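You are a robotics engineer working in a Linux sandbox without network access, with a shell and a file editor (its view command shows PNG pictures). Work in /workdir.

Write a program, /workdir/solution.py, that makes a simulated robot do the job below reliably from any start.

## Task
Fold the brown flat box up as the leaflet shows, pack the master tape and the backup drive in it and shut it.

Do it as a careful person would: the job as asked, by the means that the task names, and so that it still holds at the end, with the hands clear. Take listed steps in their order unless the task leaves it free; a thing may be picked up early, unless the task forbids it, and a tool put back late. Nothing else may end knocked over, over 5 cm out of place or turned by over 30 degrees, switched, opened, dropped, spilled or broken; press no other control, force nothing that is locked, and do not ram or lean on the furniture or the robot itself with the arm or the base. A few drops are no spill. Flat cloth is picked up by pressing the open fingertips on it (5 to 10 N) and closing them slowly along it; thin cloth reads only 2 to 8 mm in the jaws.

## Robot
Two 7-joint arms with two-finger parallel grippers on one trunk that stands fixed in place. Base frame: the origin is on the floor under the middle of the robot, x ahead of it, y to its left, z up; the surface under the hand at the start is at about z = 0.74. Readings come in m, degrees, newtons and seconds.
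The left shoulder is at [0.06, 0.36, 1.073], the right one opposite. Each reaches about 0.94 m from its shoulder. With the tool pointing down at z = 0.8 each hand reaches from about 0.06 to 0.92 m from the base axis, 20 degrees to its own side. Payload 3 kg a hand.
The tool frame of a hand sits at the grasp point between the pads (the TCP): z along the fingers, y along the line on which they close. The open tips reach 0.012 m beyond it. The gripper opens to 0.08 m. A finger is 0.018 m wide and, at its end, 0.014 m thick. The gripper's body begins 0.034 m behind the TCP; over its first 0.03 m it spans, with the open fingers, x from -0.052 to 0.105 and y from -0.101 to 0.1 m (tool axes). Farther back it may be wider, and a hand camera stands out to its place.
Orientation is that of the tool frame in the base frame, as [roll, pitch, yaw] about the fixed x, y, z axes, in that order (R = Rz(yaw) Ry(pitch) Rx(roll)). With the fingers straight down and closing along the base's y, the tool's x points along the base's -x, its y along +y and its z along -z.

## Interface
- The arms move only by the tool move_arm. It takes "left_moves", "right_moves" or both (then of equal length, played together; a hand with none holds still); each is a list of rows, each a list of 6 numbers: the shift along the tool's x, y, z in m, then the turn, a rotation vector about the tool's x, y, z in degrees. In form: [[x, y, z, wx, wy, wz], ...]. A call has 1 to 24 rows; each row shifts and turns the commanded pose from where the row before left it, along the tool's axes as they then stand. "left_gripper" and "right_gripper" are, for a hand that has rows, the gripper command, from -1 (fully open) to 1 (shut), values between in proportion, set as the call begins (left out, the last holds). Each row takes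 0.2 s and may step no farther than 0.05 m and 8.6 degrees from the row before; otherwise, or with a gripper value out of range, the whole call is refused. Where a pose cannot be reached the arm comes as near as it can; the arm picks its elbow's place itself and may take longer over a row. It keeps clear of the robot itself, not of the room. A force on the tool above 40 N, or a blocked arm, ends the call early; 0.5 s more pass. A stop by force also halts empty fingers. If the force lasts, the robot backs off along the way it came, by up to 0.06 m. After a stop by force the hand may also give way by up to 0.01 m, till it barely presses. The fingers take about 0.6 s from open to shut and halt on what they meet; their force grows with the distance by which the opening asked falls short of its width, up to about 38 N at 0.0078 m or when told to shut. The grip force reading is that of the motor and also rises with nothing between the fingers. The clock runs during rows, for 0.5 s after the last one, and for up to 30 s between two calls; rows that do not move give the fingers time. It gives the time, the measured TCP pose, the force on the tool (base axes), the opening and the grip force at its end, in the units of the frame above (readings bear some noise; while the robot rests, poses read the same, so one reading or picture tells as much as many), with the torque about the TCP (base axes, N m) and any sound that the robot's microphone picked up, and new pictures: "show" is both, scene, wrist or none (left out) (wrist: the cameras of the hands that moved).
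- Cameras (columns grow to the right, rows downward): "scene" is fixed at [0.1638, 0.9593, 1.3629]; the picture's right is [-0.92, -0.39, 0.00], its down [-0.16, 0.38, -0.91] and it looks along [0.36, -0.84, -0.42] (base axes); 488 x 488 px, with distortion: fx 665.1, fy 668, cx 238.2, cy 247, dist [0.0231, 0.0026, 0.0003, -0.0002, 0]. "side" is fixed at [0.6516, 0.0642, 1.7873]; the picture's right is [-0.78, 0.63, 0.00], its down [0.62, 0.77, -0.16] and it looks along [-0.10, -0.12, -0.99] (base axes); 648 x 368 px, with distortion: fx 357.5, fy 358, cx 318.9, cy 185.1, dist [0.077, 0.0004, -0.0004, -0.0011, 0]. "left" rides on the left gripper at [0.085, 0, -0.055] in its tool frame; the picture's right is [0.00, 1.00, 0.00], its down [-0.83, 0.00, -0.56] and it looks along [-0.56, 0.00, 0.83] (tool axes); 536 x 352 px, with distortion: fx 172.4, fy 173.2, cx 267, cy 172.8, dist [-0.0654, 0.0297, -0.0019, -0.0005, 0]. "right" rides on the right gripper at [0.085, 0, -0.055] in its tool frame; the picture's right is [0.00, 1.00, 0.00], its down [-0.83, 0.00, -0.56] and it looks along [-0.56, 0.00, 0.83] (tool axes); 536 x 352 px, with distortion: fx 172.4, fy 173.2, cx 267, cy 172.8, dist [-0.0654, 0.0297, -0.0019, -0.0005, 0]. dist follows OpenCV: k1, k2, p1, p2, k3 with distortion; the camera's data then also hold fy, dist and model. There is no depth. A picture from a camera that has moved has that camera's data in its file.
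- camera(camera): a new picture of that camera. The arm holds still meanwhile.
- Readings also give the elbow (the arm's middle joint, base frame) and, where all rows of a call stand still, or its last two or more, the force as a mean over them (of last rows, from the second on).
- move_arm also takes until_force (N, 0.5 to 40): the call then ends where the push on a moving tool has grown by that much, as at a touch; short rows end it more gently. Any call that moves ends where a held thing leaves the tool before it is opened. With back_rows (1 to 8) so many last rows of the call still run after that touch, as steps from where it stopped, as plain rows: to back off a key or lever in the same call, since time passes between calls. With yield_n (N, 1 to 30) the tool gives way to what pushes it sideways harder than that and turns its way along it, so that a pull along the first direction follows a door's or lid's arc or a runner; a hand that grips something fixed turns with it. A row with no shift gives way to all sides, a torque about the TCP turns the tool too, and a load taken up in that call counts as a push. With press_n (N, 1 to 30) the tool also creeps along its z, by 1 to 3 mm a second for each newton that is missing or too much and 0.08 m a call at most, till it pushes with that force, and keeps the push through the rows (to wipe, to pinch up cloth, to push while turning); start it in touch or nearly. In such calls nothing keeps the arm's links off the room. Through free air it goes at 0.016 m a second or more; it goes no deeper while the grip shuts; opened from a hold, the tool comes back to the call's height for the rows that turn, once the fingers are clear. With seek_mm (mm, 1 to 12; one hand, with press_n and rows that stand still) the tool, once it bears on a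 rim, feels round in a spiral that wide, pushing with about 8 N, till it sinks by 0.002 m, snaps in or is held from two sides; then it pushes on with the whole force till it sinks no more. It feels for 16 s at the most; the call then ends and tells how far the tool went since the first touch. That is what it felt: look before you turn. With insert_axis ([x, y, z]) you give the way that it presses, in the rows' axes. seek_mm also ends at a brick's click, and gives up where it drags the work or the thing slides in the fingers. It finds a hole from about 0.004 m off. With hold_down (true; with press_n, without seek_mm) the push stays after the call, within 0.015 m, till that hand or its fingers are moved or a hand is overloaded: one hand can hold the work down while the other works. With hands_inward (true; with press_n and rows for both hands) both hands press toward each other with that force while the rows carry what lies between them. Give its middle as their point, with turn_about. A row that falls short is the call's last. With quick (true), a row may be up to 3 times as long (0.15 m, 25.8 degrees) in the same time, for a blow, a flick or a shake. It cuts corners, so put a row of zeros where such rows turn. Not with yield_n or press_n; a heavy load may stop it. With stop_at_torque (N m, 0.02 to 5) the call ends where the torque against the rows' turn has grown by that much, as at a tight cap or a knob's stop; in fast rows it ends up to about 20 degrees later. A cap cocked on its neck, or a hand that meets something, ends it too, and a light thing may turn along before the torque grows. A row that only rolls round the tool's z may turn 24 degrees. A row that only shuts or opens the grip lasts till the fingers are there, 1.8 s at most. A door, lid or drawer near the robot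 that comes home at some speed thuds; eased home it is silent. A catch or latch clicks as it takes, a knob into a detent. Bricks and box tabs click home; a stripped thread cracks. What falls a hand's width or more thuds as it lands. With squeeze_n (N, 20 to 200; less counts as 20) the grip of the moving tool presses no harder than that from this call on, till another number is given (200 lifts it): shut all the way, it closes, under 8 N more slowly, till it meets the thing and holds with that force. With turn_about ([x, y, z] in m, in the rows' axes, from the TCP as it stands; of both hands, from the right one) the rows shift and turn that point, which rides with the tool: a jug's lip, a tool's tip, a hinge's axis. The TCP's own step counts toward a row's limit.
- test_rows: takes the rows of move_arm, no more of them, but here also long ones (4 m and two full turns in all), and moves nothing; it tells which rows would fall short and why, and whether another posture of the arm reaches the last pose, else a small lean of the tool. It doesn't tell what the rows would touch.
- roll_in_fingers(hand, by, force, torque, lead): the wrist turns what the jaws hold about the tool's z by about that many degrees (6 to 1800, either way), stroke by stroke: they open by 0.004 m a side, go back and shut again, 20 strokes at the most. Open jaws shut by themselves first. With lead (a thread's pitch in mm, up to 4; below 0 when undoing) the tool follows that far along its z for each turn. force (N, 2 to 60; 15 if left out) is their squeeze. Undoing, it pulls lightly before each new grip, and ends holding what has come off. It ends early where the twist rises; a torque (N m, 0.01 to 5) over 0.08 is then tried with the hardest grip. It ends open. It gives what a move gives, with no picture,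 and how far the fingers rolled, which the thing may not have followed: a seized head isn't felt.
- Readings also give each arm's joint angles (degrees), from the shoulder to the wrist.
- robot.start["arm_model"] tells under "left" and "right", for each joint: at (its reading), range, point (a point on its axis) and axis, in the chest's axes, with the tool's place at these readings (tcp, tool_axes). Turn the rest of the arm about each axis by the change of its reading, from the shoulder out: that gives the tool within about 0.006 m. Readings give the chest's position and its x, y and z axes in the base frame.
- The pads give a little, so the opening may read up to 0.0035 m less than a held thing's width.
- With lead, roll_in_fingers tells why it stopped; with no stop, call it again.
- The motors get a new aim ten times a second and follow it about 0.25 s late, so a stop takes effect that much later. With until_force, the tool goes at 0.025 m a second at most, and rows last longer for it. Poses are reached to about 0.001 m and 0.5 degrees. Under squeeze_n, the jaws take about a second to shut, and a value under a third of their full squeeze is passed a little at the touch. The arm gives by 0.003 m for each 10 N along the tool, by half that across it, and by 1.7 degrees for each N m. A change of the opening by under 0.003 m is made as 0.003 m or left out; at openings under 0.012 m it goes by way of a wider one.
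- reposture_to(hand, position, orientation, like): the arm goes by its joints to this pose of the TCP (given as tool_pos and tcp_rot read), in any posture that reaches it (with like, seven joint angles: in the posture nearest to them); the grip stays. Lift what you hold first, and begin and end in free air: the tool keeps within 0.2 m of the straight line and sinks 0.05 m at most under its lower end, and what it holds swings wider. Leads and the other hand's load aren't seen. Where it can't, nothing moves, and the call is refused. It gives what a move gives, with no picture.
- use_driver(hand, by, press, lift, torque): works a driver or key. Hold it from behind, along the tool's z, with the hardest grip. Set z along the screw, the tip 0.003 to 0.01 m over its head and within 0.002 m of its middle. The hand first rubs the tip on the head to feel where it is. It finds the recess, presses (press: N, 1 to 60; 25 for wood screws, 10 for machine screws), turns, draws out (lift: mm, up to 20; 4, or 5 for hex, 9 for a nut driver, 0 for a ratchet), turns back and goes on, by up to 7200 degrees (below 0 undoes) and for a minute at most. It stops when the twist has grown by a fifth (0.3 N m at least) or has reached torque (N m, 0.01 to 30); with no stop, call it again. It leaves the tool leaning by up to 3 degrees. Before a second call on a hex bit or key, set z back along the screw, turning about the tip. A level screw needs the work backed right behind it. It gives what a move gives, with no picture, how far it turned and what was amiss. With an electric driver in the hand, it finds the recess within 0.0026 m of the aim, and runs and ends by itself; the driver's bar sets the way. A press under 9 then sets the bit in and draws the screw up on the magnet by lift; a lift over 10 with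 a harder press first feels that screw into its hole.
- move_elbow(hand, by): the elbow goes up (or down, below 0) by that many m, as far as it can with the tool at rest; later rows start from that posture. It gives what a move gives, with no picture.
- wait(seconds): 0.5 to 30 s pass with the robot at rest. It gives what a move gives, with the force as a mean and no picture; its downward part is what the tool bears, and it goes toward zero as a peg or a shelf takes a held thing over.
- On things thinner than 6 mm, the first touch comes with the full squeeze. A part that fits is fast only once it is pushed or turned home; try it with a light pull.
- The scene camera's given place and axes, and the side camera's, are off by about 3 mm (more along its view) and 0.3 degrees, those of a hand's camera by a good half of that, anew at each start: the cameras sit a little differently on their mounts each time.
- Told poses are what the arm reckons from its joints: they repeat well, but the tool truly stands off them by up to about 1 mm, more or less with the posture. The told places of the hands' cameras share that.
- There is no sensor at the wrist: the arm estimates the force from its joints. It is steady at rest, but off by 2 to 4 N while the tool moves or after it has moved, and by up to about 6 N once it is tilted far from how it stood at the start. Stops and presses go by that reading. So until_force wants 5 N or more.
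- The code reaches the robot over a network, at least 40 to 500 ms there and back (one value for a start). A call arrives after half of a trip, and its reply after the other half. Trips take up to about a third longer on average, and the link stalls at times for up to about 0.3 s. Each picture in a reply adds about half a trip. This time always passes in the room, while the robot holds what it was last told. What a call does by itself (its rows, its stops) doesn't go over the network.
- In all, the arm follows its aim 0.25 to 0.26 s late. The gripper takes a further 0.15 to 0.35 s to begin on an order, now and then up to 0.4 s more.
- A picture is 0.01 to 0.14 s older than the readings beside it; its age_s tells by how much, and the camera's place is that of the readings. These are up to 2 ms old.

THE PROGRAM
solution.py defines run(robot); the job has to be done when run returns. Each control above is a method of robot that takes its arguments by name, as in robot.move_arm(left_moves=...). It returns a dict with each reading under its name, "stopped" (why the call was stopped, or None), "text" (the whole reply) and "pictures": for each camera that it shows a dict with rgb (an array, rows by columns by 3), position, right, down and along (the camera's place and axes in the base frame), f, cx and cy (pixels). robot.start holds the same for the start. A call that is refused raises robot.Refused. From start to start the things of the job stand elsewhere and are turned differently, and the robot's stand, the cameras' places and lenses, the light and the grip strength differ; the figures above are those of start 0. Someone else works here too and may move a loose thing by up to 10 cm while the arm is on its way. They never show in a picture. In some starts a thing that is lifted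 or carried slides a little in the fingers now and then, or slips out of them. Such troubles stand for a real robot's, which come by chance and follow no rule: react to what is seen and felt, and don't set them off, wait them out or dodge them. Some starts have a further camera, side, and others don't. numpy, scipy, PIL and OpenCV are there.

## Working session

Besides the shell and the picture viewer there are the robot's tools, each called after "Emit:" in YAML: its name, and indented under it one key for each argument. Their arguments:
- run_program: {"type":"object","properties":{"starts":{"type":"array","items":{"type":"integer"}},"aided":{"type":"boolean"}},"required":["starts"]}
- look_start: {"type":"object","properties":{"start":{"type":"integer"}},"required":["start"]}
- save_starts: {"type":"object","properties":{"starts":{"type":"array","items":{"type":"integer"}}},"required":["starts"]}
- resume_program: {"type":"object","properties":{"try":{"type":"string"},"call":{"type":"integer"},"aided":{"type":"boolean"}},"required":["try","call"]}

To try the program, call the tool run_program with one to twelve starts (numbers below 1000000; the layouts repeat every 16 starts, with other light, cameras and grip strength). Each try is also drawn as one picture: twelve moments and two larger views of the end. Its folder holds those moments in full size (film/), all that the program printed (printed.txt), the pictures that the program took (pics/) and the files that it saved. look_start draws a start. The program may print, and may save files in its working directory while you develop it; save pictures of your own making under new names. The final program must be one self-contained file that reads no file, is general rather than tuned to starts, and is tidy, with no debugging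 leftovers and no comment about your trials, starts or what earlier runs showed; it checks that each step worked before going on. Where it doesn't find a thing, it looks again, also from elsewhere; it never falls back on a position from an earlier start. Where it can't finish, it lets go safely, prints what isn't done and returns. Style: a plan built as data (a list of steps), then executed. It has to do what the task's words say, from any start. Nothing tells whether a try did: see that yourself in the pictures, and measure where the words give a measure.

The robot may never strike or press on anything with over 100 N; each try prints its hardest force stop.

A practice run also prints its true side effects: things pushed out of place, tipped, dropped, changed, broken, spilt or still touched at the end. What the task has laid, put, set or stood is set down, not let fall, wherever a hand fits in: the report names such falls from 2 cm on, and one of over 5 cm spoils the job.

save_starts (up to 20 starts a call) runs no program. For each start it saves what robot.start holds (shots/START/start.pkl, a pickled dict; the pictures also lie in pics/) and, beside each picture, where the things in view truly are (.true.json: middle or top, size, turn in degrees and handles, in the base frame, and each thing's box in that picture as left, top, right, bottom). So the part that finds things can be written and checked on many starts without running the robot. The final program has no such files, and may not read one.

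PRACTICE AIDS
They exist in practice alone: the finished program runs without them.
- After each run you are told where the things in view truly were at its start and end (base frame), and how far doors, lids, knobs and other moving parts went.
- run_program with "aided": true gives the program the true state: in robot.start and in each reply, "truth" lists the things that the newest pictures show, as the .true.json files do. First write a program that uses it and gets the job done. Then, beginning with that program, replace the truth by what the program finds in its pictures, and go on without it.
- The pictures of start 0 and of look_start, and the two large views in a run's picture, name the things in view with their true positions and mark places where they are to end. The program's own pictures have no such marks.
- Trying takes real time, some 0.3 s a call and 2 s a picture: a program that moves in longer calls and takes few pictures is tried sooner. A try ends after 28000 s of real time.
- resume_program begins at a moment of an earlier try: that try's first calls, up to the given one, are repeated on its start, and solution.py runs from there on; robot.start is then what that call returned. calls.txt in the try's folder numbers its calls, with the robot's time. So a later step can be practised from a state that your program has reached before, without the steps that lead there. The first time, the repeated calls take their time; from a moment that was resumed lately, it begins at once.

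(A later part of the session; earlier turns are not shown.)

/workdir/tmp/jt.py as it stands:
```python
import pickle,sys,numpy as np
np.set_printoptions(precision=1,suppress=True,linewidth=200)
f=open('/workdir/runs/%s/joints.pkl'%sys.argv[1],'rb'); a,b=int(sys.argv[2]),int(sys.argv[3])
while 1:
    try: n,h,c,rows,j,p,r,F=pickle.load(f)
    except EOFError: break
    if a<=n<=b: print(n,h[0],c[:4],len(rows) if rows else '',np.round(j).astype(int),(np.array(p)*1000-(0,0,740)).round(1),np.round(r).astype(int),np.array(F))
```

```bash
cd /workdir; S=166 W=150 ./L 300 | head -32 | cut -c1-150; cd tmp; python3 jt.py 116_start166 326 346 | cut -c1-120; echo; python3 jt.py 116_start171 338 360 | cut -c1-120
```

```text
== runs/116_start166
305 see box 1 [539 -17 -85] q0.92 err [-0.4 1.5 0.1] FW 40/40 IW 80/80 
305 ## lock the inner wall in its slots [642s]
309 see box 1 [538 -18 -85] q0.87 err [-0.5 0.6 0.2] 
338 STOP in row 2 (left hand): the force on the tool passed its limit at 40 N (the readings are from after the stop); the commanded pose is now the me
338 ## the right hand stopped in row 2 (left hand): the force on the tool passed its limit at 4 [692s]
345 STOP (right hand): the force on the tool passed its limit at 43 N (the readings are from after the stop); the commanded pose is now the measured o
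356 see box 2 [525 -55 -87] q0.90 err [0.9 1.5 -0.4] FW 50/52 WT 31/36 
361 see box 1 [523 -54 -87] q0.94 err [-1.2 1.9 -0.1] FW 52/52 WT 34/36 
361 -> NOT OK
361 ## lock the inner wall in its slots [735s]
365 see box 1 [523 -55 -87] q0.89 err [-1.3 0.9 -0.1] 
383 STOP in row 1 (right hand): the held thing left the tool; the commanded pose is now the measured one
396 STOP in row 1 (left hand): the force on the tool passed its limit at 40 N (the readings are from after the stop); the commanded pose is now the me
396 ## the right hand stopped in row 1 (left hand): the force on the tool passed its limit at 4 [789s]
412 see box 2 [773 -269 79] q0.29 err [417.3 7.9 -104.5] t45 RFE 82/89 LFE 82/89 FW 108/87 WT 43/48 IW 76/104 
416 see box 4 [667 774 164] q0.31 err [5.9 1018.2 -99.5] t69 RFE 82/89 LFE 82/89 BW 0/-18 LID 0/-13 FW 109/86 WT 92/44 IW 76/101 4.7s
420 see box 4 [781 -77 41] q0.14 err [301 331.6 160.5] t52 RFE 82/89 LFE 82/89 FW 3/86 WT 38/44 IW 76/105 4.3s
424 see box 4 [833 -313 133] q0.16 err [82.6 -167.6 163.8] t67 RFE 82/89 LFE 82/89 BW 0/-84 LID 0/-12 FW 76/84 WT 50/40 IW 77/100 5.1s
424 ## lock the inner wall in its slots [844s]
425 STOP (right hand): the held thing left the tool; the commanded pose is now the measured one
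425 ## the right hand stopped (right hand): the held thing left the tool; the commanded pose is [853s]
426 SND heard: thud
431 see box 2 [626 -437 85] q0.49 err [180.3 -42 -174.1] t20 BW 0/-36 LID 0/-12 FW 77/49 WT 96/39 
435 see box 4 [623 -410 92] q0.44 err [176.7 -15.1 -167.2] t20 BW 0/-36 FW 84/49 WT 82/39 4.8s
439 see box 4 [442 -394 -100] q0.65 err [-4.3 1.5 0.9] t20 BW 0/-36 FW 46/49 WT 47/39 IW 67/80 6.3s
442 REFUSED reposture_to was refused: it found no way there; nothing moved
445 see box 1 [450 -392 -100] q0.49 err [3.8 2.7 1.3] t20 BW 0/-36 FW 25/49 WT 50/39 IW 71/80 
450 see box 2 [453 -400 -101] q0.60 err [6.9 -5.2 -0.3] t20 BW 0/-36 FW 17/49 WT 71/39 IW 68/80 
450 -> NOT OK
450 ## lock the inner wall in its slots [907s]
450 place [452.9 -400.2 -101.3] [-108 -112 4 -114] -> 0:532,-80,-80 1:508,4,-60 min 6.0
326 r move 1 [-30  53  60 128 -73  46 -13] [472.6 -69.   34.8] [-180    0  -85] [ 9.3 -0.1  7.3]
327 r move 4 [-30  54  60 128 -74  47 -13] [471.6 -68.8  33.4] [-180    0  -85] [ 6.1 -2.   5.1]
328 l move 3 [-18  56  58  98 -55  59 -25] [631.1  29.4 110.1] [180   0  95] [-1.3  0.  -0.2]
329 l move 5 [-36  45  66 135 -63  31  -8] [459.   27.3 110.2] [180  15  95] [-2.1 -0.9 -1. ]
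330 l move 2 [-30  48  59 133 -68  28  -5] [460.1  27.   71.6] [-180   15   95] [-1.2 -0.2 -0.6]
331 l move 6 [-28  48  57 132 -69  27  -4] [460.   26.8  63.4] [-180   15   95] [-1.9 -1.7 -0.2]
332 l move 3 [-28  48  57 132 -69  27  -4] [460.1  26.9  62.8] [-180   15   95] [-3.3  0.6 12.3]
333 l move 1 [-28  48  57 132 -69  27  -4] [460.2  26.9  62.6] [180  15  95] [-4.1  1.4 18. ]
334 r move 4 [-30  54  60 129 -74  47 -13] [469.5 -69.1  32.6] [180   0 -85] [ 2.1 -3.   1.1]
335 r move 3 [-29  55  59 128 -74  46 -13] [470.4 -69.2  24.5] [180   0 -85] [ 1.5 -4.7  0.8]
336 l move 3 [-28  48  56 132 -70  26  -3] [460.7  26.7  61.5] [180  15  95] [-2.3  1.5 27.9]
337 l move 1 [-28  48  56 132 -70  26  -3] [460.7  26.6  61.5] [180  15  95] [-4.3  4.8 31.3]
338 r move 5 [-29  55  59 128 -74  46 -13] [470.9 -69.7  24.4] [180   0 -85] [ 3.3 -2.3  1.3]
339 l move 2 [-28  48  57 132 -69  27  -4] [461.6  26.6  64.7] [180  15  95] [-1.9 -0.1 -1.1]
340 l move 5 [-37  43  66 136 -61  30  -9] [459.6  38.5 113.2] [180  15  95] [-2.3 -1.6 -0.3]
341 r move 9 [-29  54  59 128 -75  46 -13] [470.5 -69.6  24.4] [-180    0  -85] [ 1.3 -3.4 -0.1]
342 r move 2 [-30  54  59 128 -74  46 -13] [470.6 -69.6  28.7] [-180    0  -85] [ 1.2 -3.2 -1.3]
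343 r move 5 [-34  49  66 131 -67  48 -16] [469.7 -69.6  78.5] [-180    0  -85] [ 0.2 -3.7 -1.3]
344 r move 2 [-41  46  75 132 -61  52 -20] [469.6 -69.6 130.4] [-180    0  -85] [ 1.3 -2.2 -2.1]
345 r repo 7 [-48  34  70 142 -55  38 -34] [ 461.1 -138.3  108.2] [-179    2  -80] [ 0.  -2.  -1.7]
346 r move 6 [-71  30  76 150 -54  34 -48] [ 460.7 -257.8  108.1] [-179    1  -80] [ 0.  -1.4 -1.1]

338 l move 2 [-40  49  61 136 -68  29 -15] [468.8  78.9  71.6] [-180   15   91] [ 0.8 -0.5 -0.5]
339 l move 6 [-39  49  60 136 -69  28 -14] [468.3  79.6  63.6] [-180   15   91] [ 0.9 -0.4  1.5]
340 l move 3 [-39  49  60 136 -69  28 -14] [468.6  79.7  63.1] [180  15  91] [-0.4  1.1 11.5]
341 l move 1 [-39  49  60 136 -69  28 -14] [468.6  79.7  63. ] [180  15  91] [-1.4  2.2 16.7]
342 r move 4 [-22  56  59 123 -72  49  -7] [470.5 -20.1  33.8] [-180    0  -89] [ 1.  -1.1  0.6]
343 r move 4 [-22  57  58 123 -72  48  -7] [469.9 -20.7  24.4] [-180    0  -89] [0.9 0.  2.2]
344 l move 3 [-38  49  59 136 -70  27 -14] [469.2  79.6  61.9] [180  15  91] [-1.8  5.2 27.7]
345 l move 1 [-38  49  59 136 -70  27 -14] [469.2  79.5  61.9] [180  15  91] [-2.1  5.5 30.6]
346 r move 5 [-22  57  58 123 -72  48  -7] [470.1 -20.9  24.6] [180   0 -89] [ 1.4 -0.6  1.2]
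347 l move 2 [-38  48  60 136 -69  28 -14] [470.   79.4  65.3] [180  15  91] [ 1.  -1.1 -1.7]
348 l move 5 [-48  44  70 140 -61  31 -20] [468.8  92.4 113.7] [179  15  91] [ 1.2 -0.1  0.5]
349 r move 8 [-22  57  58 123 -73  48  -7] [469.9 -20.7  24.6] [-180    0  -89] [-1.  -0.5  0.6]
350 r move 2 [-22  56  58 123 -72  48  -7] [469.9 -20.9  28.6] [-180    0  -89] [-0.8 -0.8 -0.5]
351 r move 5 [-26  51  65 126 -66  50 -10] [469.6 -21.4  78.9] [-180    0  -89] [-0.9 -1.   0. ]
352 r move 2 [-31  48  72 127 -60  54 -13] [469.8 -21.7 130.3] [-180    0  -89] [-1.3  0.  -0.4]
353 r repo 7 [ -25  -42   13  154   10   68 -110] [ 379.9 -419.9  342.1] [180   0 -89] [-0.8  0.8 -1.9]
354 l move 1 [-51  44  73 140 -58  32 -21] [469.1  92.3 129.1] [180  15  91] [2.3 0.4 0.7]
355 l move 1 [-51  44  74 141 -58  33 -21] [467.8  91.2 130.6] [179  15  91] [2.8 0.6 0.7]
356 l repo 7 [-12 -18  40 135  30  55 -79] [468.6  91.5 331.3] [179  15  91] [0.5 1.1 0.6]
357 l repo 7 [ -25  -42   13  154   10   68 -109] [381.7 421.8 342.4] [-180    0   90] [ 1.2 -2.3  0.2]
358 l repo 7 [ -7 -49  25 150  19  77   5] [351.7 231.9 383.2] [180   0 180] [ 1.9 -0.1 -0.3]
359 r repo 7 [ -7 -49  24 150  18  77   2] [ 353.2 -234.   383.4] [-180    0 -177] [ 0.7 -0.4 -1. ]
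360 r repo 7 [-12 -16  53 129  14  62 -59] [418.  -21.8 330. ] [-180    0  -88] [-0.5 -2.   0.2]
```

```bash
cd /workdir; S=164 W=130 ./L 237 | sed -n 1,42p | grep -v "##.*hand stop" | cut -c1-130; cd tmp; python3 jt.py 116_start164 334 346 | cut -c1-120;  python3 jt.py 116_start164 400 410 | cut -c1-120; python3 jt.py 116_start164 442 450 | cut -c1-120; python3 jt.py 116_start170 323 331 | cut -c1-120
```

```text
== runs/116_start164
237 see box 1 [519 7 -85] q0.92 err [0.4 -0.9 0.1] LBE 82/82 
237 ## crease the inner wall [492s]
244 see box 1 [521 7 -85] q0.85 err [2.1 -1 -0.1] 
258 STOP in row 20 (right hand): the force on the tool passed its limit at 40 N (the readings are from after the stop); the comman
273 see box 2 [550 9 -84] q0.83 err [1.7 -2.9 0.6] IW 60/31 
278 see box 1 [548 11 -85] q0.73 err [0.2 -0.7 0.2] FW 0/20 IW 84/31 
278 ## raise the front wall [574s]
278 place [548.2 11.3 -84.8] [-19 -23 99 57] -> 0:520,-32,-85 2:448,-20,-60 8:484,4,-50 min 9.0
283 see box 1 [546 13 -85] q0.67 err [-1.6 1 -0.4] FW 0/20 IW 84/31 
294 see box 1 [520 -33 -85] q0.70 err [0.3 -1.5 -0.1] FW 0/19 IW 84/31 
301 see box 1 [521 -33 -85] q0.70 err [1.3 -1.9 -0.1] FW 17/19 IW 83/31 
323 see box 1 [521 -32 -85] q0.87 err [-0.6 -1 -0.2] FW 35/38 IW 92/41 
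323 ## lock the inner wall in its slots [663s]
327 see box 1 [522 -32 -85] q0.82 err [-0.3 -1.2 -0 ] IW 92/41 
346 STOP in row 5 (right hand): the force on the tool passed its limit at 48 N (the readings are from after the stop); the command
362 see box 2 [547 -32 -84] q0.82 err [0.9 -1.3 -0.4] FW 38/44 WT 40/6 IW 92/51 
367 see box 1 [545 -31 -85] q0.86 err [-0.5 -0.3 -0.5] FW 40/44 WT 92/6 IW 92/51 
367 -> NOT OK
367 ## lock the inner wall in its slots [739s]
367 place [545.5 -31.3 -84.5] [-17 -21 99 14] -> 0:520,-32,-85 1:448,-20,-60 7:484,4,-50 min 9.0
372 see box 1 [545 -30 -85] q0.60 err [-0.6 1.3 -1.2] WT 92/6 IW 92/51 
383 see box 1 [521 -31 -85] q0.75 err [0.9 -0.5 -0 ] WT 92/6 IW 92/51 
390 see box 1 [518 -32 -85] q0.79 err [-1.5 -1.3 0.1] WT 92/6 IW 92/51 
410 STOP in row 3 (right hand): the force on the tool passed its limit at 46 N (the readings are from after the stop); the command
425 see box 2 [530 -33 -84] q0.85 err [0.5 -0.7 -0.5] FW 37/45 WT 23/3 IW 91/66 
430 see box 1 [529 -31 -84] q0.84 err [0.2 0.6 -0.3] FW 37/45 WT 92/3 IW 91/66 
430 -> NOT OK
430 ## lock the inner wall in its slots [859s]
434 see box 1 [529 -32 -84] q0.81 err [0.1 0.3 -0.4] FW 37/45 WT 92/3 IW 91/66 
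450 STOP in row 3 (right hand): the force on the tool passed its limit at 40 N (the readings are from after the stop); the command
464 see box 2 [527 -49 -82] q0.87 err [1.5 -2 0.1] FW 43/51 WT 23/4 
469 see box 1 [525 -46 -82] q0.89 err [0.4 0.5 -0.1] FW 50/51 WT 10/4 
469 -> NOT OK
469 ## lock the inner wall in its slots [928s]
473 see box 1 [525 -47 -82] q0.85 err [-0.2 0.2 -0.2] 
509 SND heard: click, click
517 see box 1 [526 -50 -83] q0.86 err [-0.4 0 -0.3] FW 90/89 WT 45/82 
334 r move 8 [ -28   41   61  148 -126   51   41] [413.  -86.6  43.6] [-144    0  -85] [ 0.5  0.5 -0.1]
335 r move 10 [ -28   39   60  145 -131   54   44] [458.  -82.9  65.5] [-135    0  -85] [-5.4 -1.  -0.6]
336 r move 2 [ -28   39   60  145 -132   54   44] [455.4 -83.4  63.6] [-135    0  -85] [-2.4 -0.1 -0.6]
337 r move 1 [ -28   39   60  145 -130   52   42] [453.9 -83.6  62. ] [-137    0  -85] [-2.3 -1.  -1.1]
338 r move 2 [ -29   40   60  144 -125   49   37] [453.2 -83.1  59.2] [-142    0  -85] [-4.   0.4 -0.9]
339 r move 5 [ -31   43   59  138 -101   39   13] [456.7 -82.4  51.4] [-160    0  -85] [-2.3  1.1  1.9]
340 r move 4 [-32  48  60 134 -80  42  -6] [457.5 -82.8  43.8] [-174    0  -85] [-2.3  1.4  5.8]
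341 r move 3 [-33  51  61 133 -72  45 -13] [455.1 -82.6  41.7] [180   0 -85] [-4.9 -3.1 16.6]
342 r move 3 [-33  51  61 133 -73  45 -13] [451.1 -82.8  39.9] [180   0 -85] [-7.7 -4.9 24.6]
343 r move 1 [-33  51  60 133 -73  45 -13] [450.1 -82.9  37.9] [179   0 -85] [-7.4 -3.8 21.5]
344 r move 4 [-33  51  60 133 -73  45 -13] [450.1 -82.9  37.8] [180   0 -85] [-7.2 -3.6 21.1]
345 r move 3 [-33  51  60 133 -73  45 -13] [450.1 -83.3  37. ] [180   0 -85] [-0.3 -0.1 -0.4]
346 r move 5 [-32  51  60 132 -72  44 -14] [458.7 -82.4  36.3] [180   0 -85] [-1.5  0.   0.2]
400 r move 2 [ -26   38   59  146 -132   53   46] [452.2 -83.   63.4] [-135    0  -85] [-1.4 -0.1  0.3]
401 r move 1 [ -26   38   59  145 -130   51   44] [448.9 -83.5  60.8] [-138    0  -85] [-3.7 -1.2  0.1]
402 r move 2 [ -27   38   59  144 -124   46   38] [446.9 -83.6  57.7] [-143    0  -85] [-8.1 -3.6  0.3]
403 r move 5 [ -29   41   57  139 -100   37   14] [453.4 -83.6  52. ] [-160    0  -85] [-4.  -3.3  3.4]
404 r move 4 [-31  46  59 135 -78  40  -7] [453.7 -83.1  45.8] [-174    0  -85] [-6.  -2.6 13.4]
405 r move 3 [-32  49  60 133 -72  44 -14] [453.5 -83.3  41.5] [-180    0  -85] [-2.3 -3.9 20.3]
406 r move 3 [-32  49  60 133 -72  43 -13] [451.7 -83.4  40.7] [-180    0  -85] [ 0.6 -5.  29.1]
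407 r move 1 [-32  49  60 133 -72  44 -13] [451.  -83.3  40.4] [180   0 -85] [ 1.2 -4.4 26.7]
408 r move 4 [-32  49  60 133 -72  44 -13] [450.5 -83.3  40.2] [180   0 -85] [ 0.1 -4.5 26.5]
409 r move 3 [-32  49  60 133 -72  43 -13] [450.7 -83.3  40.4] [180   0 -85] [-0.2 -0.1  3. ]
410 r move 5 [-32  49  60 133 -71  43 -13] [451.2 -83.2  40.5] [180   0 -85] [-0.1  1.1  2.4]
442 r move 8 [ -28   42   60  147 -126   50   40] [421.8 -86.9  43.1] [-144    0  -85] [-0.8  0.7 -0.8]
443 r move 10 [ -29   40   60  144 -133   54   42] [466.7 -82.8  65.3] [-135    0  -84] [-3.1 -1.6 -3.2]
444 r move 2 [ -28   41   60  144 -133   54   43] [464.  -83.   63.8] [-135    0  -84] [-1.1 -0.5 -0.2]
445 r move 1 [ -29   41   60  144 -131   52   41] [462.2 -82.9  61.8] [-137    0  -84] [-0.8 -0.3  1. ]
446 r move 2 [ -29   41   60  142 -126   48   36] [462.3 -83.3  59.2] [-142    0  -84] [-2.3 -0.5  1. ]
447 r move 5 [ -30   44   58  137 -101   39   12] [465.3 -82.9  51.4] [-160    0  -84] [-0.9  1.5  2. ]
448 r move 4 [-32  49  60 133 -80  42  -7] [466.8 -82.6  43.6] [-174    0  -85] [0.2 1.  5.2]
449 r move 3 [-33  52  60 131 -73  45 -14] [466.  -82.8  38.1] [-180    0  -84] [4.6 1.9 6. ]
450 r move 3 [-32  52  60 131 -73  46 -14] [466.3 -83.2  37.9] [-180    0  -85] [0.6 1.6 0.1]
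323 r move 8 [ -30   47   61  144 -131   48   30] [429.7 -64.2  42.8] [-144    0  -75] [0.1 1.9 0.8]
324 r move 10 [ -29   46   61  141 -138   51   34] [473.7 -52.4  65.3] [-135    0  -75] [-5.4 -1.3 -1.3]
325 r move 2 [ -29   46   61  141 -139   51   35] [471.  -53.3  62.8] [-135    0  -75] [-1.2 -3.   0.8]
326 r move 1 [ -29   46   61  140 -136   50   33] [469.2 -53.4  61.3] [-137    0  -75] [-4.   0.1  1.5]
327 r move 2 [ -29   46   60  139 -130   45   28] [468.5 -53.3  58.8] [-142    0  -74] [-2.3  2.3  0.7]
328 r move 5 [ -29   48   59  133 -102   39    2] [472.8 -52.2  51.3] [-160    0  -74] [-0.5  1.4  6.2]
329 r move 4 [-29  53  60 129 -80  44 -17] [473.3 -52.2  42.5] [-174    0  -74] [0.4 3.  5.5]
330 r move 3 [-28  55  61 127 -73  48 -23] [474.5 -51.9  40.3] [-179    0  -75] [ 7.7  3.  13.9]
331 r move 3 [-28  54  61 127 -73  48 -22] [474.2 -51.8  39.4] [-179    0  -75] [-1.7  0.   3.5]
```

```bash
cd /workdir; S=172 W=150 ./L 455 | sed -n 1,26p | cut -c1-150; cd tmp; python3 jt.py 116_start172 598 646 | grep -v repo | cut -c1-120; ls ../runs/116_start172/pics | tail -22 | head -8; cat replay.py
```

```text
== runs/116_start172
457 see box 1 [434 -58 -64] q0.87 err [-0 -0.4 -0.3] 
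478 see box 1 [437 -60 -65] q0.89 err [-0.1 0.4 -0.7] LW 97/95 
478 ## fold up the right wing [936s]
482 see box 1 [436 -57 -65] q0.88 err [-1.3 3 -0.9] 
507 see box 1 [436 -58 -64] q0.92 err [-0.7 1.7 -0.1] RW 94/95 WT 88/80 
507 ## raise the back wall [988s]
512 see box 1 [433 -59 -64] q0.78 err [-3.5 1 -0.4] WT 88/80 
534 see box 1 [435 -57 -64] q0.84 err [-1.1 0.8 -0.4] BW 27/32 LID 23/16 LW 99/91 WT 89/80 
534 ## pack the master tape [1043s]
535 see box 1 [435 -57 -64] q0.84 err [-1.1 0.7 -0.3] LID 23/16 LW 99/91 WT 89/80 
540 see master 1 [342 630 0] q0.79 err [2.1 0.1 0.1] 
560 see master 1 [418 -19 27] q0.64 err [3.3 2.1 -0 ] 
560 ## pack the backup drive [1088s]
564 see box 1 [435 -58 -64] q0.83 err [-0.7 0.2 -0.1] LID 23/16 LW 99/91 WT 89/80 
568 see backup 1 [329 260 -90] q0.93 err [-1.2 1 -0.3] 
583 see backup 1 [453 -84 25] q0.87 err [1.4 1 0 ] 
583 ## shut the lid [1130s]
583 place [435.3 -57.8 -64.1] [20 -71 86 -50] -> 0:508,-32,-45 min 9.0
588 see box 1 [438 -58 -64] q0.81 err [1.8 0.8 -0.1] LID 23/16 LW 99/91 WT 89/80 
601 see box 1 [507 -34 -45] q0.83 err [0.4 0.2 0.1] LID 23/16 LW 99/91 WT 89/80 
602 see box 1 [507 -34 -45] q0.83 err [0.4 0.2 0.1] LID 23/16 LW 99/91 WT 89/80 
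608 see box 1 [509 -31 -45] q0.87 err [2.1 2.5 -0.1] LID 23/16 LW 99/91 WT 89/80 
625 see box 1 [507 -34 -45] q0.80 err [-0.2 -0.3 -0.3] BW 52/51 LID 123/46 LF 57/43 LW 99/91 WT 89/80 
625 -> NOT OK
625 ## shut the lid [1225s]
599 l move 2 [ -9 -15  41 140  12  52 -22] [445.8 116.1 272.8] [-180    0  135] [-2.2 -1.2  0. ]
600 l move 2 [ -9 -15  41 140  12  52 -22] [446.  116.3 272.8] [-180    0  135] [-2.  -1.2 -0.3]
605 l move 2 [ -8 -20  38 135  14  61 -24] [446.  116.2 330.1] [-180    0  135] [-1.4  1.4 -0.3]
607 l move 3 [ -14   39   36   84    4   76 -118] [682.  139.3 240.3] [-180   28   45] [-5.1 -0.9 -1.1]
609 r move 2 [ -59   35   74  149 -141   15   97] [ 419.5 -121.8  130.8] [-180   38 -135] [-0.8  0.8 -1.5]
610 r move 4 [ -48   58   59  143 -150   29   89] [ 434.5 -105.2   34. ] [-180   38 -135] [-0.6  0.3 -1.1]
611 r move 3 [ -46   59   59  141 -148   29   88] [443.1 -97.1  34.2] [-180   38 -135] [-0.4 -0.6 -0.6]
612 l move 10 [  -9   59   30   84   -2   58 -123] [684.3 141.2  20.4] [-180   28   45] [-3.5  1.8  1.3]
613 l move 8 [  -6   52   32   99    1   47 -117] [607.   63.9  20. ] [-180   28   45] [-0.4  2.  -0.6]
614 l move 21 [ 30  38   4 112 -31  30 -75] [576.5  31.9  36.2] [180 -14  45] [ 1.3  6.8 14. ]
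615 r move 7 [ -52   51   65  146 -144   25   89] [ 431.  -109.5   76.6] [-180   38 -135] [ 0.   0.6 -1.1]
616 r move 14 [ -46   54   62  140 -142   26   87] [454.4 -86.3  66.4] [ 180   38 -135] [-3.2 -2.5 -2.8]
617 l move 5 [ 34  38   0 112 -35  31 -71] [577.3  32.5  35.1] [180 -18  45] [ 0.1  3.9 17. ]
618 r move 9 [ -56   49   67  149 -144   24   89] [ 420.9 -119.5   85. ] [-180   38 -135] [-1.1  0.6 -0.9]
619 l move 5 [ 40  39  -6 111 -42  32 -62] [578.4  34.5  29.2] [180 -25  45] [-2.4 -0.5  8.7]
620 l move 10 [ 15  40  15 110 -19  33 -93] [593.6  50.7  37.7] [-180    0   45] [-0.1 -0.7 -0.7]
621 r move 2 [ -52   28   67  148 -114    7   76] [ 421.2 -118.9  131.3] [ 177   29 -137] [-0.8  1.2 -0.6]
623 l move 3 [ 11  29  20 112 -14  42 -96] [593.5  50.9 131.2] [-180    0   45] [-2.4 -1.4  0.4]
626 l move 1 [ -9 -15  41 140  12  51 -22] [445.9 114.3 272.3] [-180    0  135] [-1.  -0.6  0.8]
631 r move 4 [ -48   58   59  143 -150   29   89] [ 435.6 -105.3   34.6] [ 180   38 -135] [-1.3  1.2 -0.6]
632 r move 3 [ -46   59   59  141 -149   29   88] [443.6 -97.2  34.8] [ 180   38 -135] [-1.4 -0.2  0.1]
633 l move 10 [ -10   52   36   99   -4   48 -114] [609.8  65.4  33.3] [180  28  45] [-2.4  2.   2.3]
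634 l move 1 [  -9   52   36  101   -4   47 -113] [600.   55.3  34.3] [180  28  45] [-2.1  0.1  2.6]
635 l move 18 [ 26  38   8 112 -36  32 -72] [578.1  32.7  34. ] [180 -14  45] [ 2.3  6.8 10.8]
636 r move 7 [ -54   54   65  147 -143   27   85] [ 431.4 -109.7   76.3] [ 180   38 -135] [-1.2  0.8 -2.4]
637 r move 14 [ -48   57   63  141 -141   28   83] [454.8 -86.5  66.5] [ 180   38 -135] [-1.9 -2.4 -4.3]
638 l move 5 [ 29  38   5 112 -40  32 -68] [578.9  33.3  34.3] [180 -17  45] [-2.4  6.7 15.7]
639 r move 9 [ -58   52   67  149 -143   26   85] [ 421.1 -119.4   84.5] [ 180   38 -135] [0.9 1.8 0.2]
640 l move 5 [ 36  39   0 110 -47  35 -60] [579.8  34.4  28.9] [180 -25  44] [-5.2 -0.2  8.1]
641 l move 10 [ 10  41  20 110 -23  34 -90] [594.9  50.2  37.5] [180   0  45] [ 0.3 -2.  -1.8]
642 r move 2 [ -56   32   70  150 -111   11   71] [ 421.9 -119.7  130.6] [ 177   29 -137] [0. 1. 0.]
644 l move 3 [  7  30  24 112 -18  42 -94] [595.4  50.8 130.6] [180   0  45] [-0.4  0.9 -1.7]
753_right.json
753_right.png
770_left.json
770_left.png
771_left.json
771_left.png
774_right.json
774_right.png
import sys; sys.path.insert(0,'/workdir/tmp')
from reroom import *
np.set_printoptions(precision=1, suppress=True, linewidth=200)
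def load(f):
    L=pickle.load(open(f,'rb')); t=new_box() if L['name']=='box' else new_goods(L['name']); t.state=dict(L['state']); return L,t,views_of(L)
def show(t,s,v,ground=TABLE):
    im=np.ascontiguousarray(np.asarray(v.picture['rgb'])[...,::-1]); k=1.5; im=cv2.resize(im,None,fx=k,fy=k,interpolation=cv2.INTER_CUBIC)
    e=find_edges(t,s,v,np.ones(len(t.names),bool),2,ground); q=e.strength*np.exp(-(e.offset/1.8)**2)
    for p,w in zip(v.pixels(t.rim(s,e.which)[0]),q): cv2.circle(im,tuple(((p+.5)*k-.5).round().astype(int)),1,(0,int(255*w),int(255*(1-w))),-1)
    return im
def err(L,s):
    T=L['truth']
    if 'x' not in T: return ''
    dy=wrap(s['yaw']-T['yaw']) if L['name']=='box' else wrap(2*(s['yaw']-T['yaw']))/2
    return str(vec(s['x']-T['x'],s['y']-T['y'],dy))+' '.join(' %s %.0f/%.0f'%(k,s[k],T.get(k,-99)) for k in L['creases'] or {})
if __name__=='__main__':
    ims=[]
    for f in sys.argv[1:]:
        L,t,vs=load(f); s,q=recognise(t,vs,L['creases'],L['radius'],L['turn'],L['ground']); print(f[5:],'q%.2f'%q,err(L,s),'was q%.2f'%L['q'])
        ims+=[show(t,s,v,L['ground']) for v in vs]
    ims+=[ims[0]*0]*(len(ims)%2)
    cv2.imwrite('/workdir/tmp/a.png',np.vstack([np.hstack(ims[i:i+2]) for i in range(0,min(len(ims),6),2)]))
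```

```bash
cd /workdir/src; wc -l *.py; cat 4_arm.py
```

```text
  233 1_geo.py
  203 2_see.py
  149 3_room.py
  213 4_arm.py
  302 5_job.py
  543 6_act.py
   85 7_plan.py
  124 dev.py
   10 mk.py
   15 tr.py
    9 tr2.py
    5 x.py
   13 y.py
    5 z.py
 1909 total
# ---------------------------------------------------------------------------------------- the arms

TABLE_HEIGHT = 740


class Arm:
    """The joints of one arm, for choosing a posture that keeps it off the other arm and off the room's wall."""

    def __init__(self, start, name):
        model, chest = start['arm_model'][name], vec(*start['chest axes']).T
        origin = vec(*start['chest position']) - UP * TABLE_HEIGHT / 1000
        self.side, self.at = -SIDE[name], vec(*model['at'])
        self.least, self.most = vec(*model['range']).T + [[8], [-8]]
        self.middle = (self.least + self.most) / 2
        self.points = (vec(*model['point']) @ chest.T + origin) * 1000
        self.axes = unit(vec(*model['axis']) @ chest.T)
        self.tool = Pose((chest @ model['tcp'] + origin) * 1000, chest @ vec(*model['tool_axes']).T)

    def forward(self, joints):
        """The tool's pose, and a point on the axis of each joint."""
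        axes, shift, points = np.eye(3), np.zeros(3), []
        for turn, point in zip(rotation(self.axes * (joints - self.at)[:, None]), self.points):
            points.append(axes @ point + shift)
            axes, shift = axes @ turn, shift + axes @ (point - turn @ point)
        return Pose(axes @ self.tool.p + shift, axes @ self.tool.axes), points

    def within_reach(self, pose):
        """The pose, drawn in if it is too far from the shoulder, and leaning away from it if it is too near."""
        line = pose.p - 207 * pose.axes[:, 2] - self.points[0]
        stretch, away = span(line, -pose.axes[:, 2]), unit(line * (1, 1, 0))
        lean = rotation(np.cross(UP, away) * np.clip((290 - stretch) / 3.6, 0, 25))
        return Pose(pose.p - away * max(stretch - 695, 0), lean @ pose.axes)

    def swing(self, joints):
        """How far the elbow is swung outward from its highest place, and its distance from the robot's middle."""
        shoulder, _, _, elbow, wrist, _, _ = self.forward(joints)[1]
        line, upper = unit(wrist - shoulder), elbow - shoulder
        level = unit(np.cross(UP, line))
        return math.degrees(math.atan2(self.side * upper @ level, upper @ np.cross(line, level))), self.side * elbow[1]

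    def posture(self, pose, wide=False):
        """The joints for this pose; if `wide`, with the elbow swung outward to leave room for the other arm."""
        upper = np.interp(self.side * pose.p[1], (0, 300), (55, 15))

        def misses(joints):
            tool, (angle, width) = self.forward(joints)[0], self.swing(joints)
            turn = Rotation.from_matrix(tool.axes.T @ pose.axes).as_rotvec(degrees=True)
            return np.r_[tool.p - pose.p, 3 * turn, (max(angle - 48, (width - 480) / 4) if wide else joints[2] - upper) / 10]

        roll = self.side * (tool_angles(pose.axes, 180 - 110 * self.side)[0] - 180) + 70
        least = np.where(wide & np.isin(range(7), (1, 5)), 10, self.least)
        guesses = np.clip([(-10, 35, upper, 115, -40, 55, roll), (-20, 0, upper, 155, 0, 45, roll)], least + 1, self.most - 1)
        return min((least_squares(misses, guess, bounds=(least, self.most), max_nfev=60) for guess in guesses),
                   key=lambda solution: round(solution.cost, 1)).x


class Link:
    """The line to the robot, with its last reply and the clicks heard so far."""

    def __init__(self, robot):
        self.robot, self.last, self.clicks = robot, robot.start, 0

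    def call(self, control, **arguments):
        try:
            reply = getattr(self.robot, control)(**arguments)
        except self.robot.Refused as refusal:
            raise Trouble(f'{control} was refused: {refusal}') from refusal
        self.last = {**self.last, **reply}
        self.clicks += sum(line.count('click') for line in reply['text'].splitlines() if 'heard' in line)
        return reply


class Hand:
    """One hand, moved by poses in the robot's frame. `aim` is the pose that it was last sent to."""

    def __init__(self, link, name):
        self.link, self.name = link, name
        self.arm, self.lens = Arm(link.last, name), Lens()
        self.offset = UP * TABLE_HEIGHT  # what the arm's own reckoning adds to a place
        self.aim = self.pose
        self.astray = False  # whether a row fell short, so that the arm's own aim is not known

    def reading(self, key):
        return self.link.last[f'{self.name}_{key}']

    @property
    def pose(self):
        return Pose(vec(*self.reading('tool_pos')) * 1000 - self.offset,
                    Rotation.from_euler('xyz', self.reading('tcp_rot'), degrees=True).as_matrix())

    @property
    def opening(self):
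        return self.reading('grip_width') * 1000

    @property
    def holding(self):
        return self.reading('grip_force') > 10 and self.opening > 0.8

    def view(self):
        picture = self.link.call('camera', camera=self.name)['pictures'][self.name]
        picture = {**picture, 'position': vec(*picture['position']) * 1000 - self.offset}
        return View(picture, self.lens, self.pose, self.opening)

    def correct(self, error):
        """Take account of the hand's places having been reckoned too great by this much."""
        self.offset = self.offset + error
        self.aim = Pose(self.aim.p - error, self.aim.axes)

    def send(self, rows, jaws=None, **options):
        """One call of move_arm; says whether it was stopped. Only a stop that was asked for is no trouble."""
        options[f'{self.name}_moves'] = rows
        if jaws is not None:
            options[f'{self.name}_gripper'] = float(np.clip(1 - jaws / 40, -1, 1))
        if 'press_n' in options:
            options['insert_axis'] = (-self.aim.axes[2]).tolist()
        reply = self.link.call('move_arm', **options)
        stopped, self.astray = reply['stopped'], self.astray or 'out of reach' in reply['text']
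        if stopped or 'press_n' in options:
            self.aim = self.pose
        if stopped and 'until_force' not in options:
            raise (Slipped if 'left the tool' in stopped else Trouble)(f'the {self.name} hand {stopped}')
        return bool(stopped)

    def rows(self, poses, step=40, turn=7.5):
        """Rows of at most `step` and `turn` that lead through the poses."""
        rows, at = [], self.aim
        for pose in poses:
            a, b = (np.r_[q.p, tool_angles(q.axes, FACING[self.name])] for q in (at, pose))
            count = max(np.linalg.norm((b - a)[:3]) / step, np.linalg.norm((b - a)[3:]) / turn)
            for value in np.linspace(a, b, max(1, math.ceil(count - 1e-6)) + 1)[1:]:
                to = Pose(value[:3], tool_axes(value[3], value[4:]))
                rows.append(np.r_[at.axes.T @ (to.p - at.p) / 1000,
                                  Rotation.from_matrix(at.axes.T @ to.axes).as_rotvec(degrees=True)].tolist())
                at = to
        return rows

    def go(self, *poses, step=40, turn=7.5, **options):
        """Pass through the poses; says whether the hand stopped at a touch."""
        rows = self.rows(poses, step, turn)
        for first in range(0, len(rows), 24):
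            if self.send(rows[first:first + 24], **options):
                return True
        self.aim = self.pose if 'press_n' in options else poses[-1]
        if np.linalg.norm(self.pose.p - poses[-1].p) > 18:
            self.aim = self.pose
            raise Trouble(f'the {self.name} hand fell short')
        return False

    def move(self, *poses, **options):
        """Go through free air, and make up for what the hand is off at the end."""
        if self.astray:
            self.aim, self.astray = self.pose, False
        self.go(*poses, **options)
        twist = Rotation.from_matrix(self.pose.axes.T @ self.aim.axes).magnitude()
        if np.linalg.norm(self.pose.p - self.aim.p) > 1.5 or math.degrees(twist) > 1:
            self.aim = self.pose
            self.go(poses[-1])

    def shift(self, by, **options):
        return self.go(Pose(self.aim.p + by, self.aim.axes), **options)

    def fly(self, pose, wide=False):
        """Go to the pose by the joints, so that the arm arrives in a known posture."""
        joints = self.arm.posture(pose, wide and pose.p[2] < 200)
        if np.linalg.norm(self.arm.forward(joints)[0].p - pose.p) > 20:
            raise Trouble(f'the {self.name} hand cannot reach its place')
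        try:
            stopped = self.link.call(
                'reposture_to', hand=self.name, position=((pose.p + self.offset) / 1000).tolist(),
                orientation=Rotation.from_matrix(pose.axes).as_euler('xyz', degrees=True).tolist(),
                like=joints.tolist())['stopped']
        except Trouble:
            return self.move(pose, step=20)
        self.aim = self.pose if stopped else pose
        if stopped:
            raise Trouble(f'the {self.name} hand {stopped}')

    def stay(self, rows, jaws=None, **options):
        self.send([[0] * 6] * rows, jaws, **options)

    def open(self, width):
        """Bring the empty jaws to this width."""
        for _ in range(4):
            if abs(self.opening - width) < 3:
                return
            self.stay(2, width, squeeze_n=200)
        if abs(self.opening - width) >= 3:
            raise Trouble(f'the {self.name} jaws are held up')

    def grasp(self, squeeze):
        """Shut the jaws until they stand still, and give their opening."""
        self.stay(3, 0, squeeze_n=squeeze)
        for _ in range(4):
            before = self.opening
            self.stay(1)
            if before - self.opening < 0.5:
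                break
        return self.opening

    def touch(self, depth=16):
        """Sink until the hand meets something."""
        if not self.shift(-UP * depth, step=3, until_force=6):
            raise Trouble(f'the {self.name} hand met nothing')

    def bear(self, force):
        """Lean on what is under the hand with this force."""
        for _ in range(6):
            missing = force - self.reading('force')[2]
            if abs(missing) < 2:
                return
            self.shift(-UP * np.clip(missing / 3.3, -6, 6), step=2)
```

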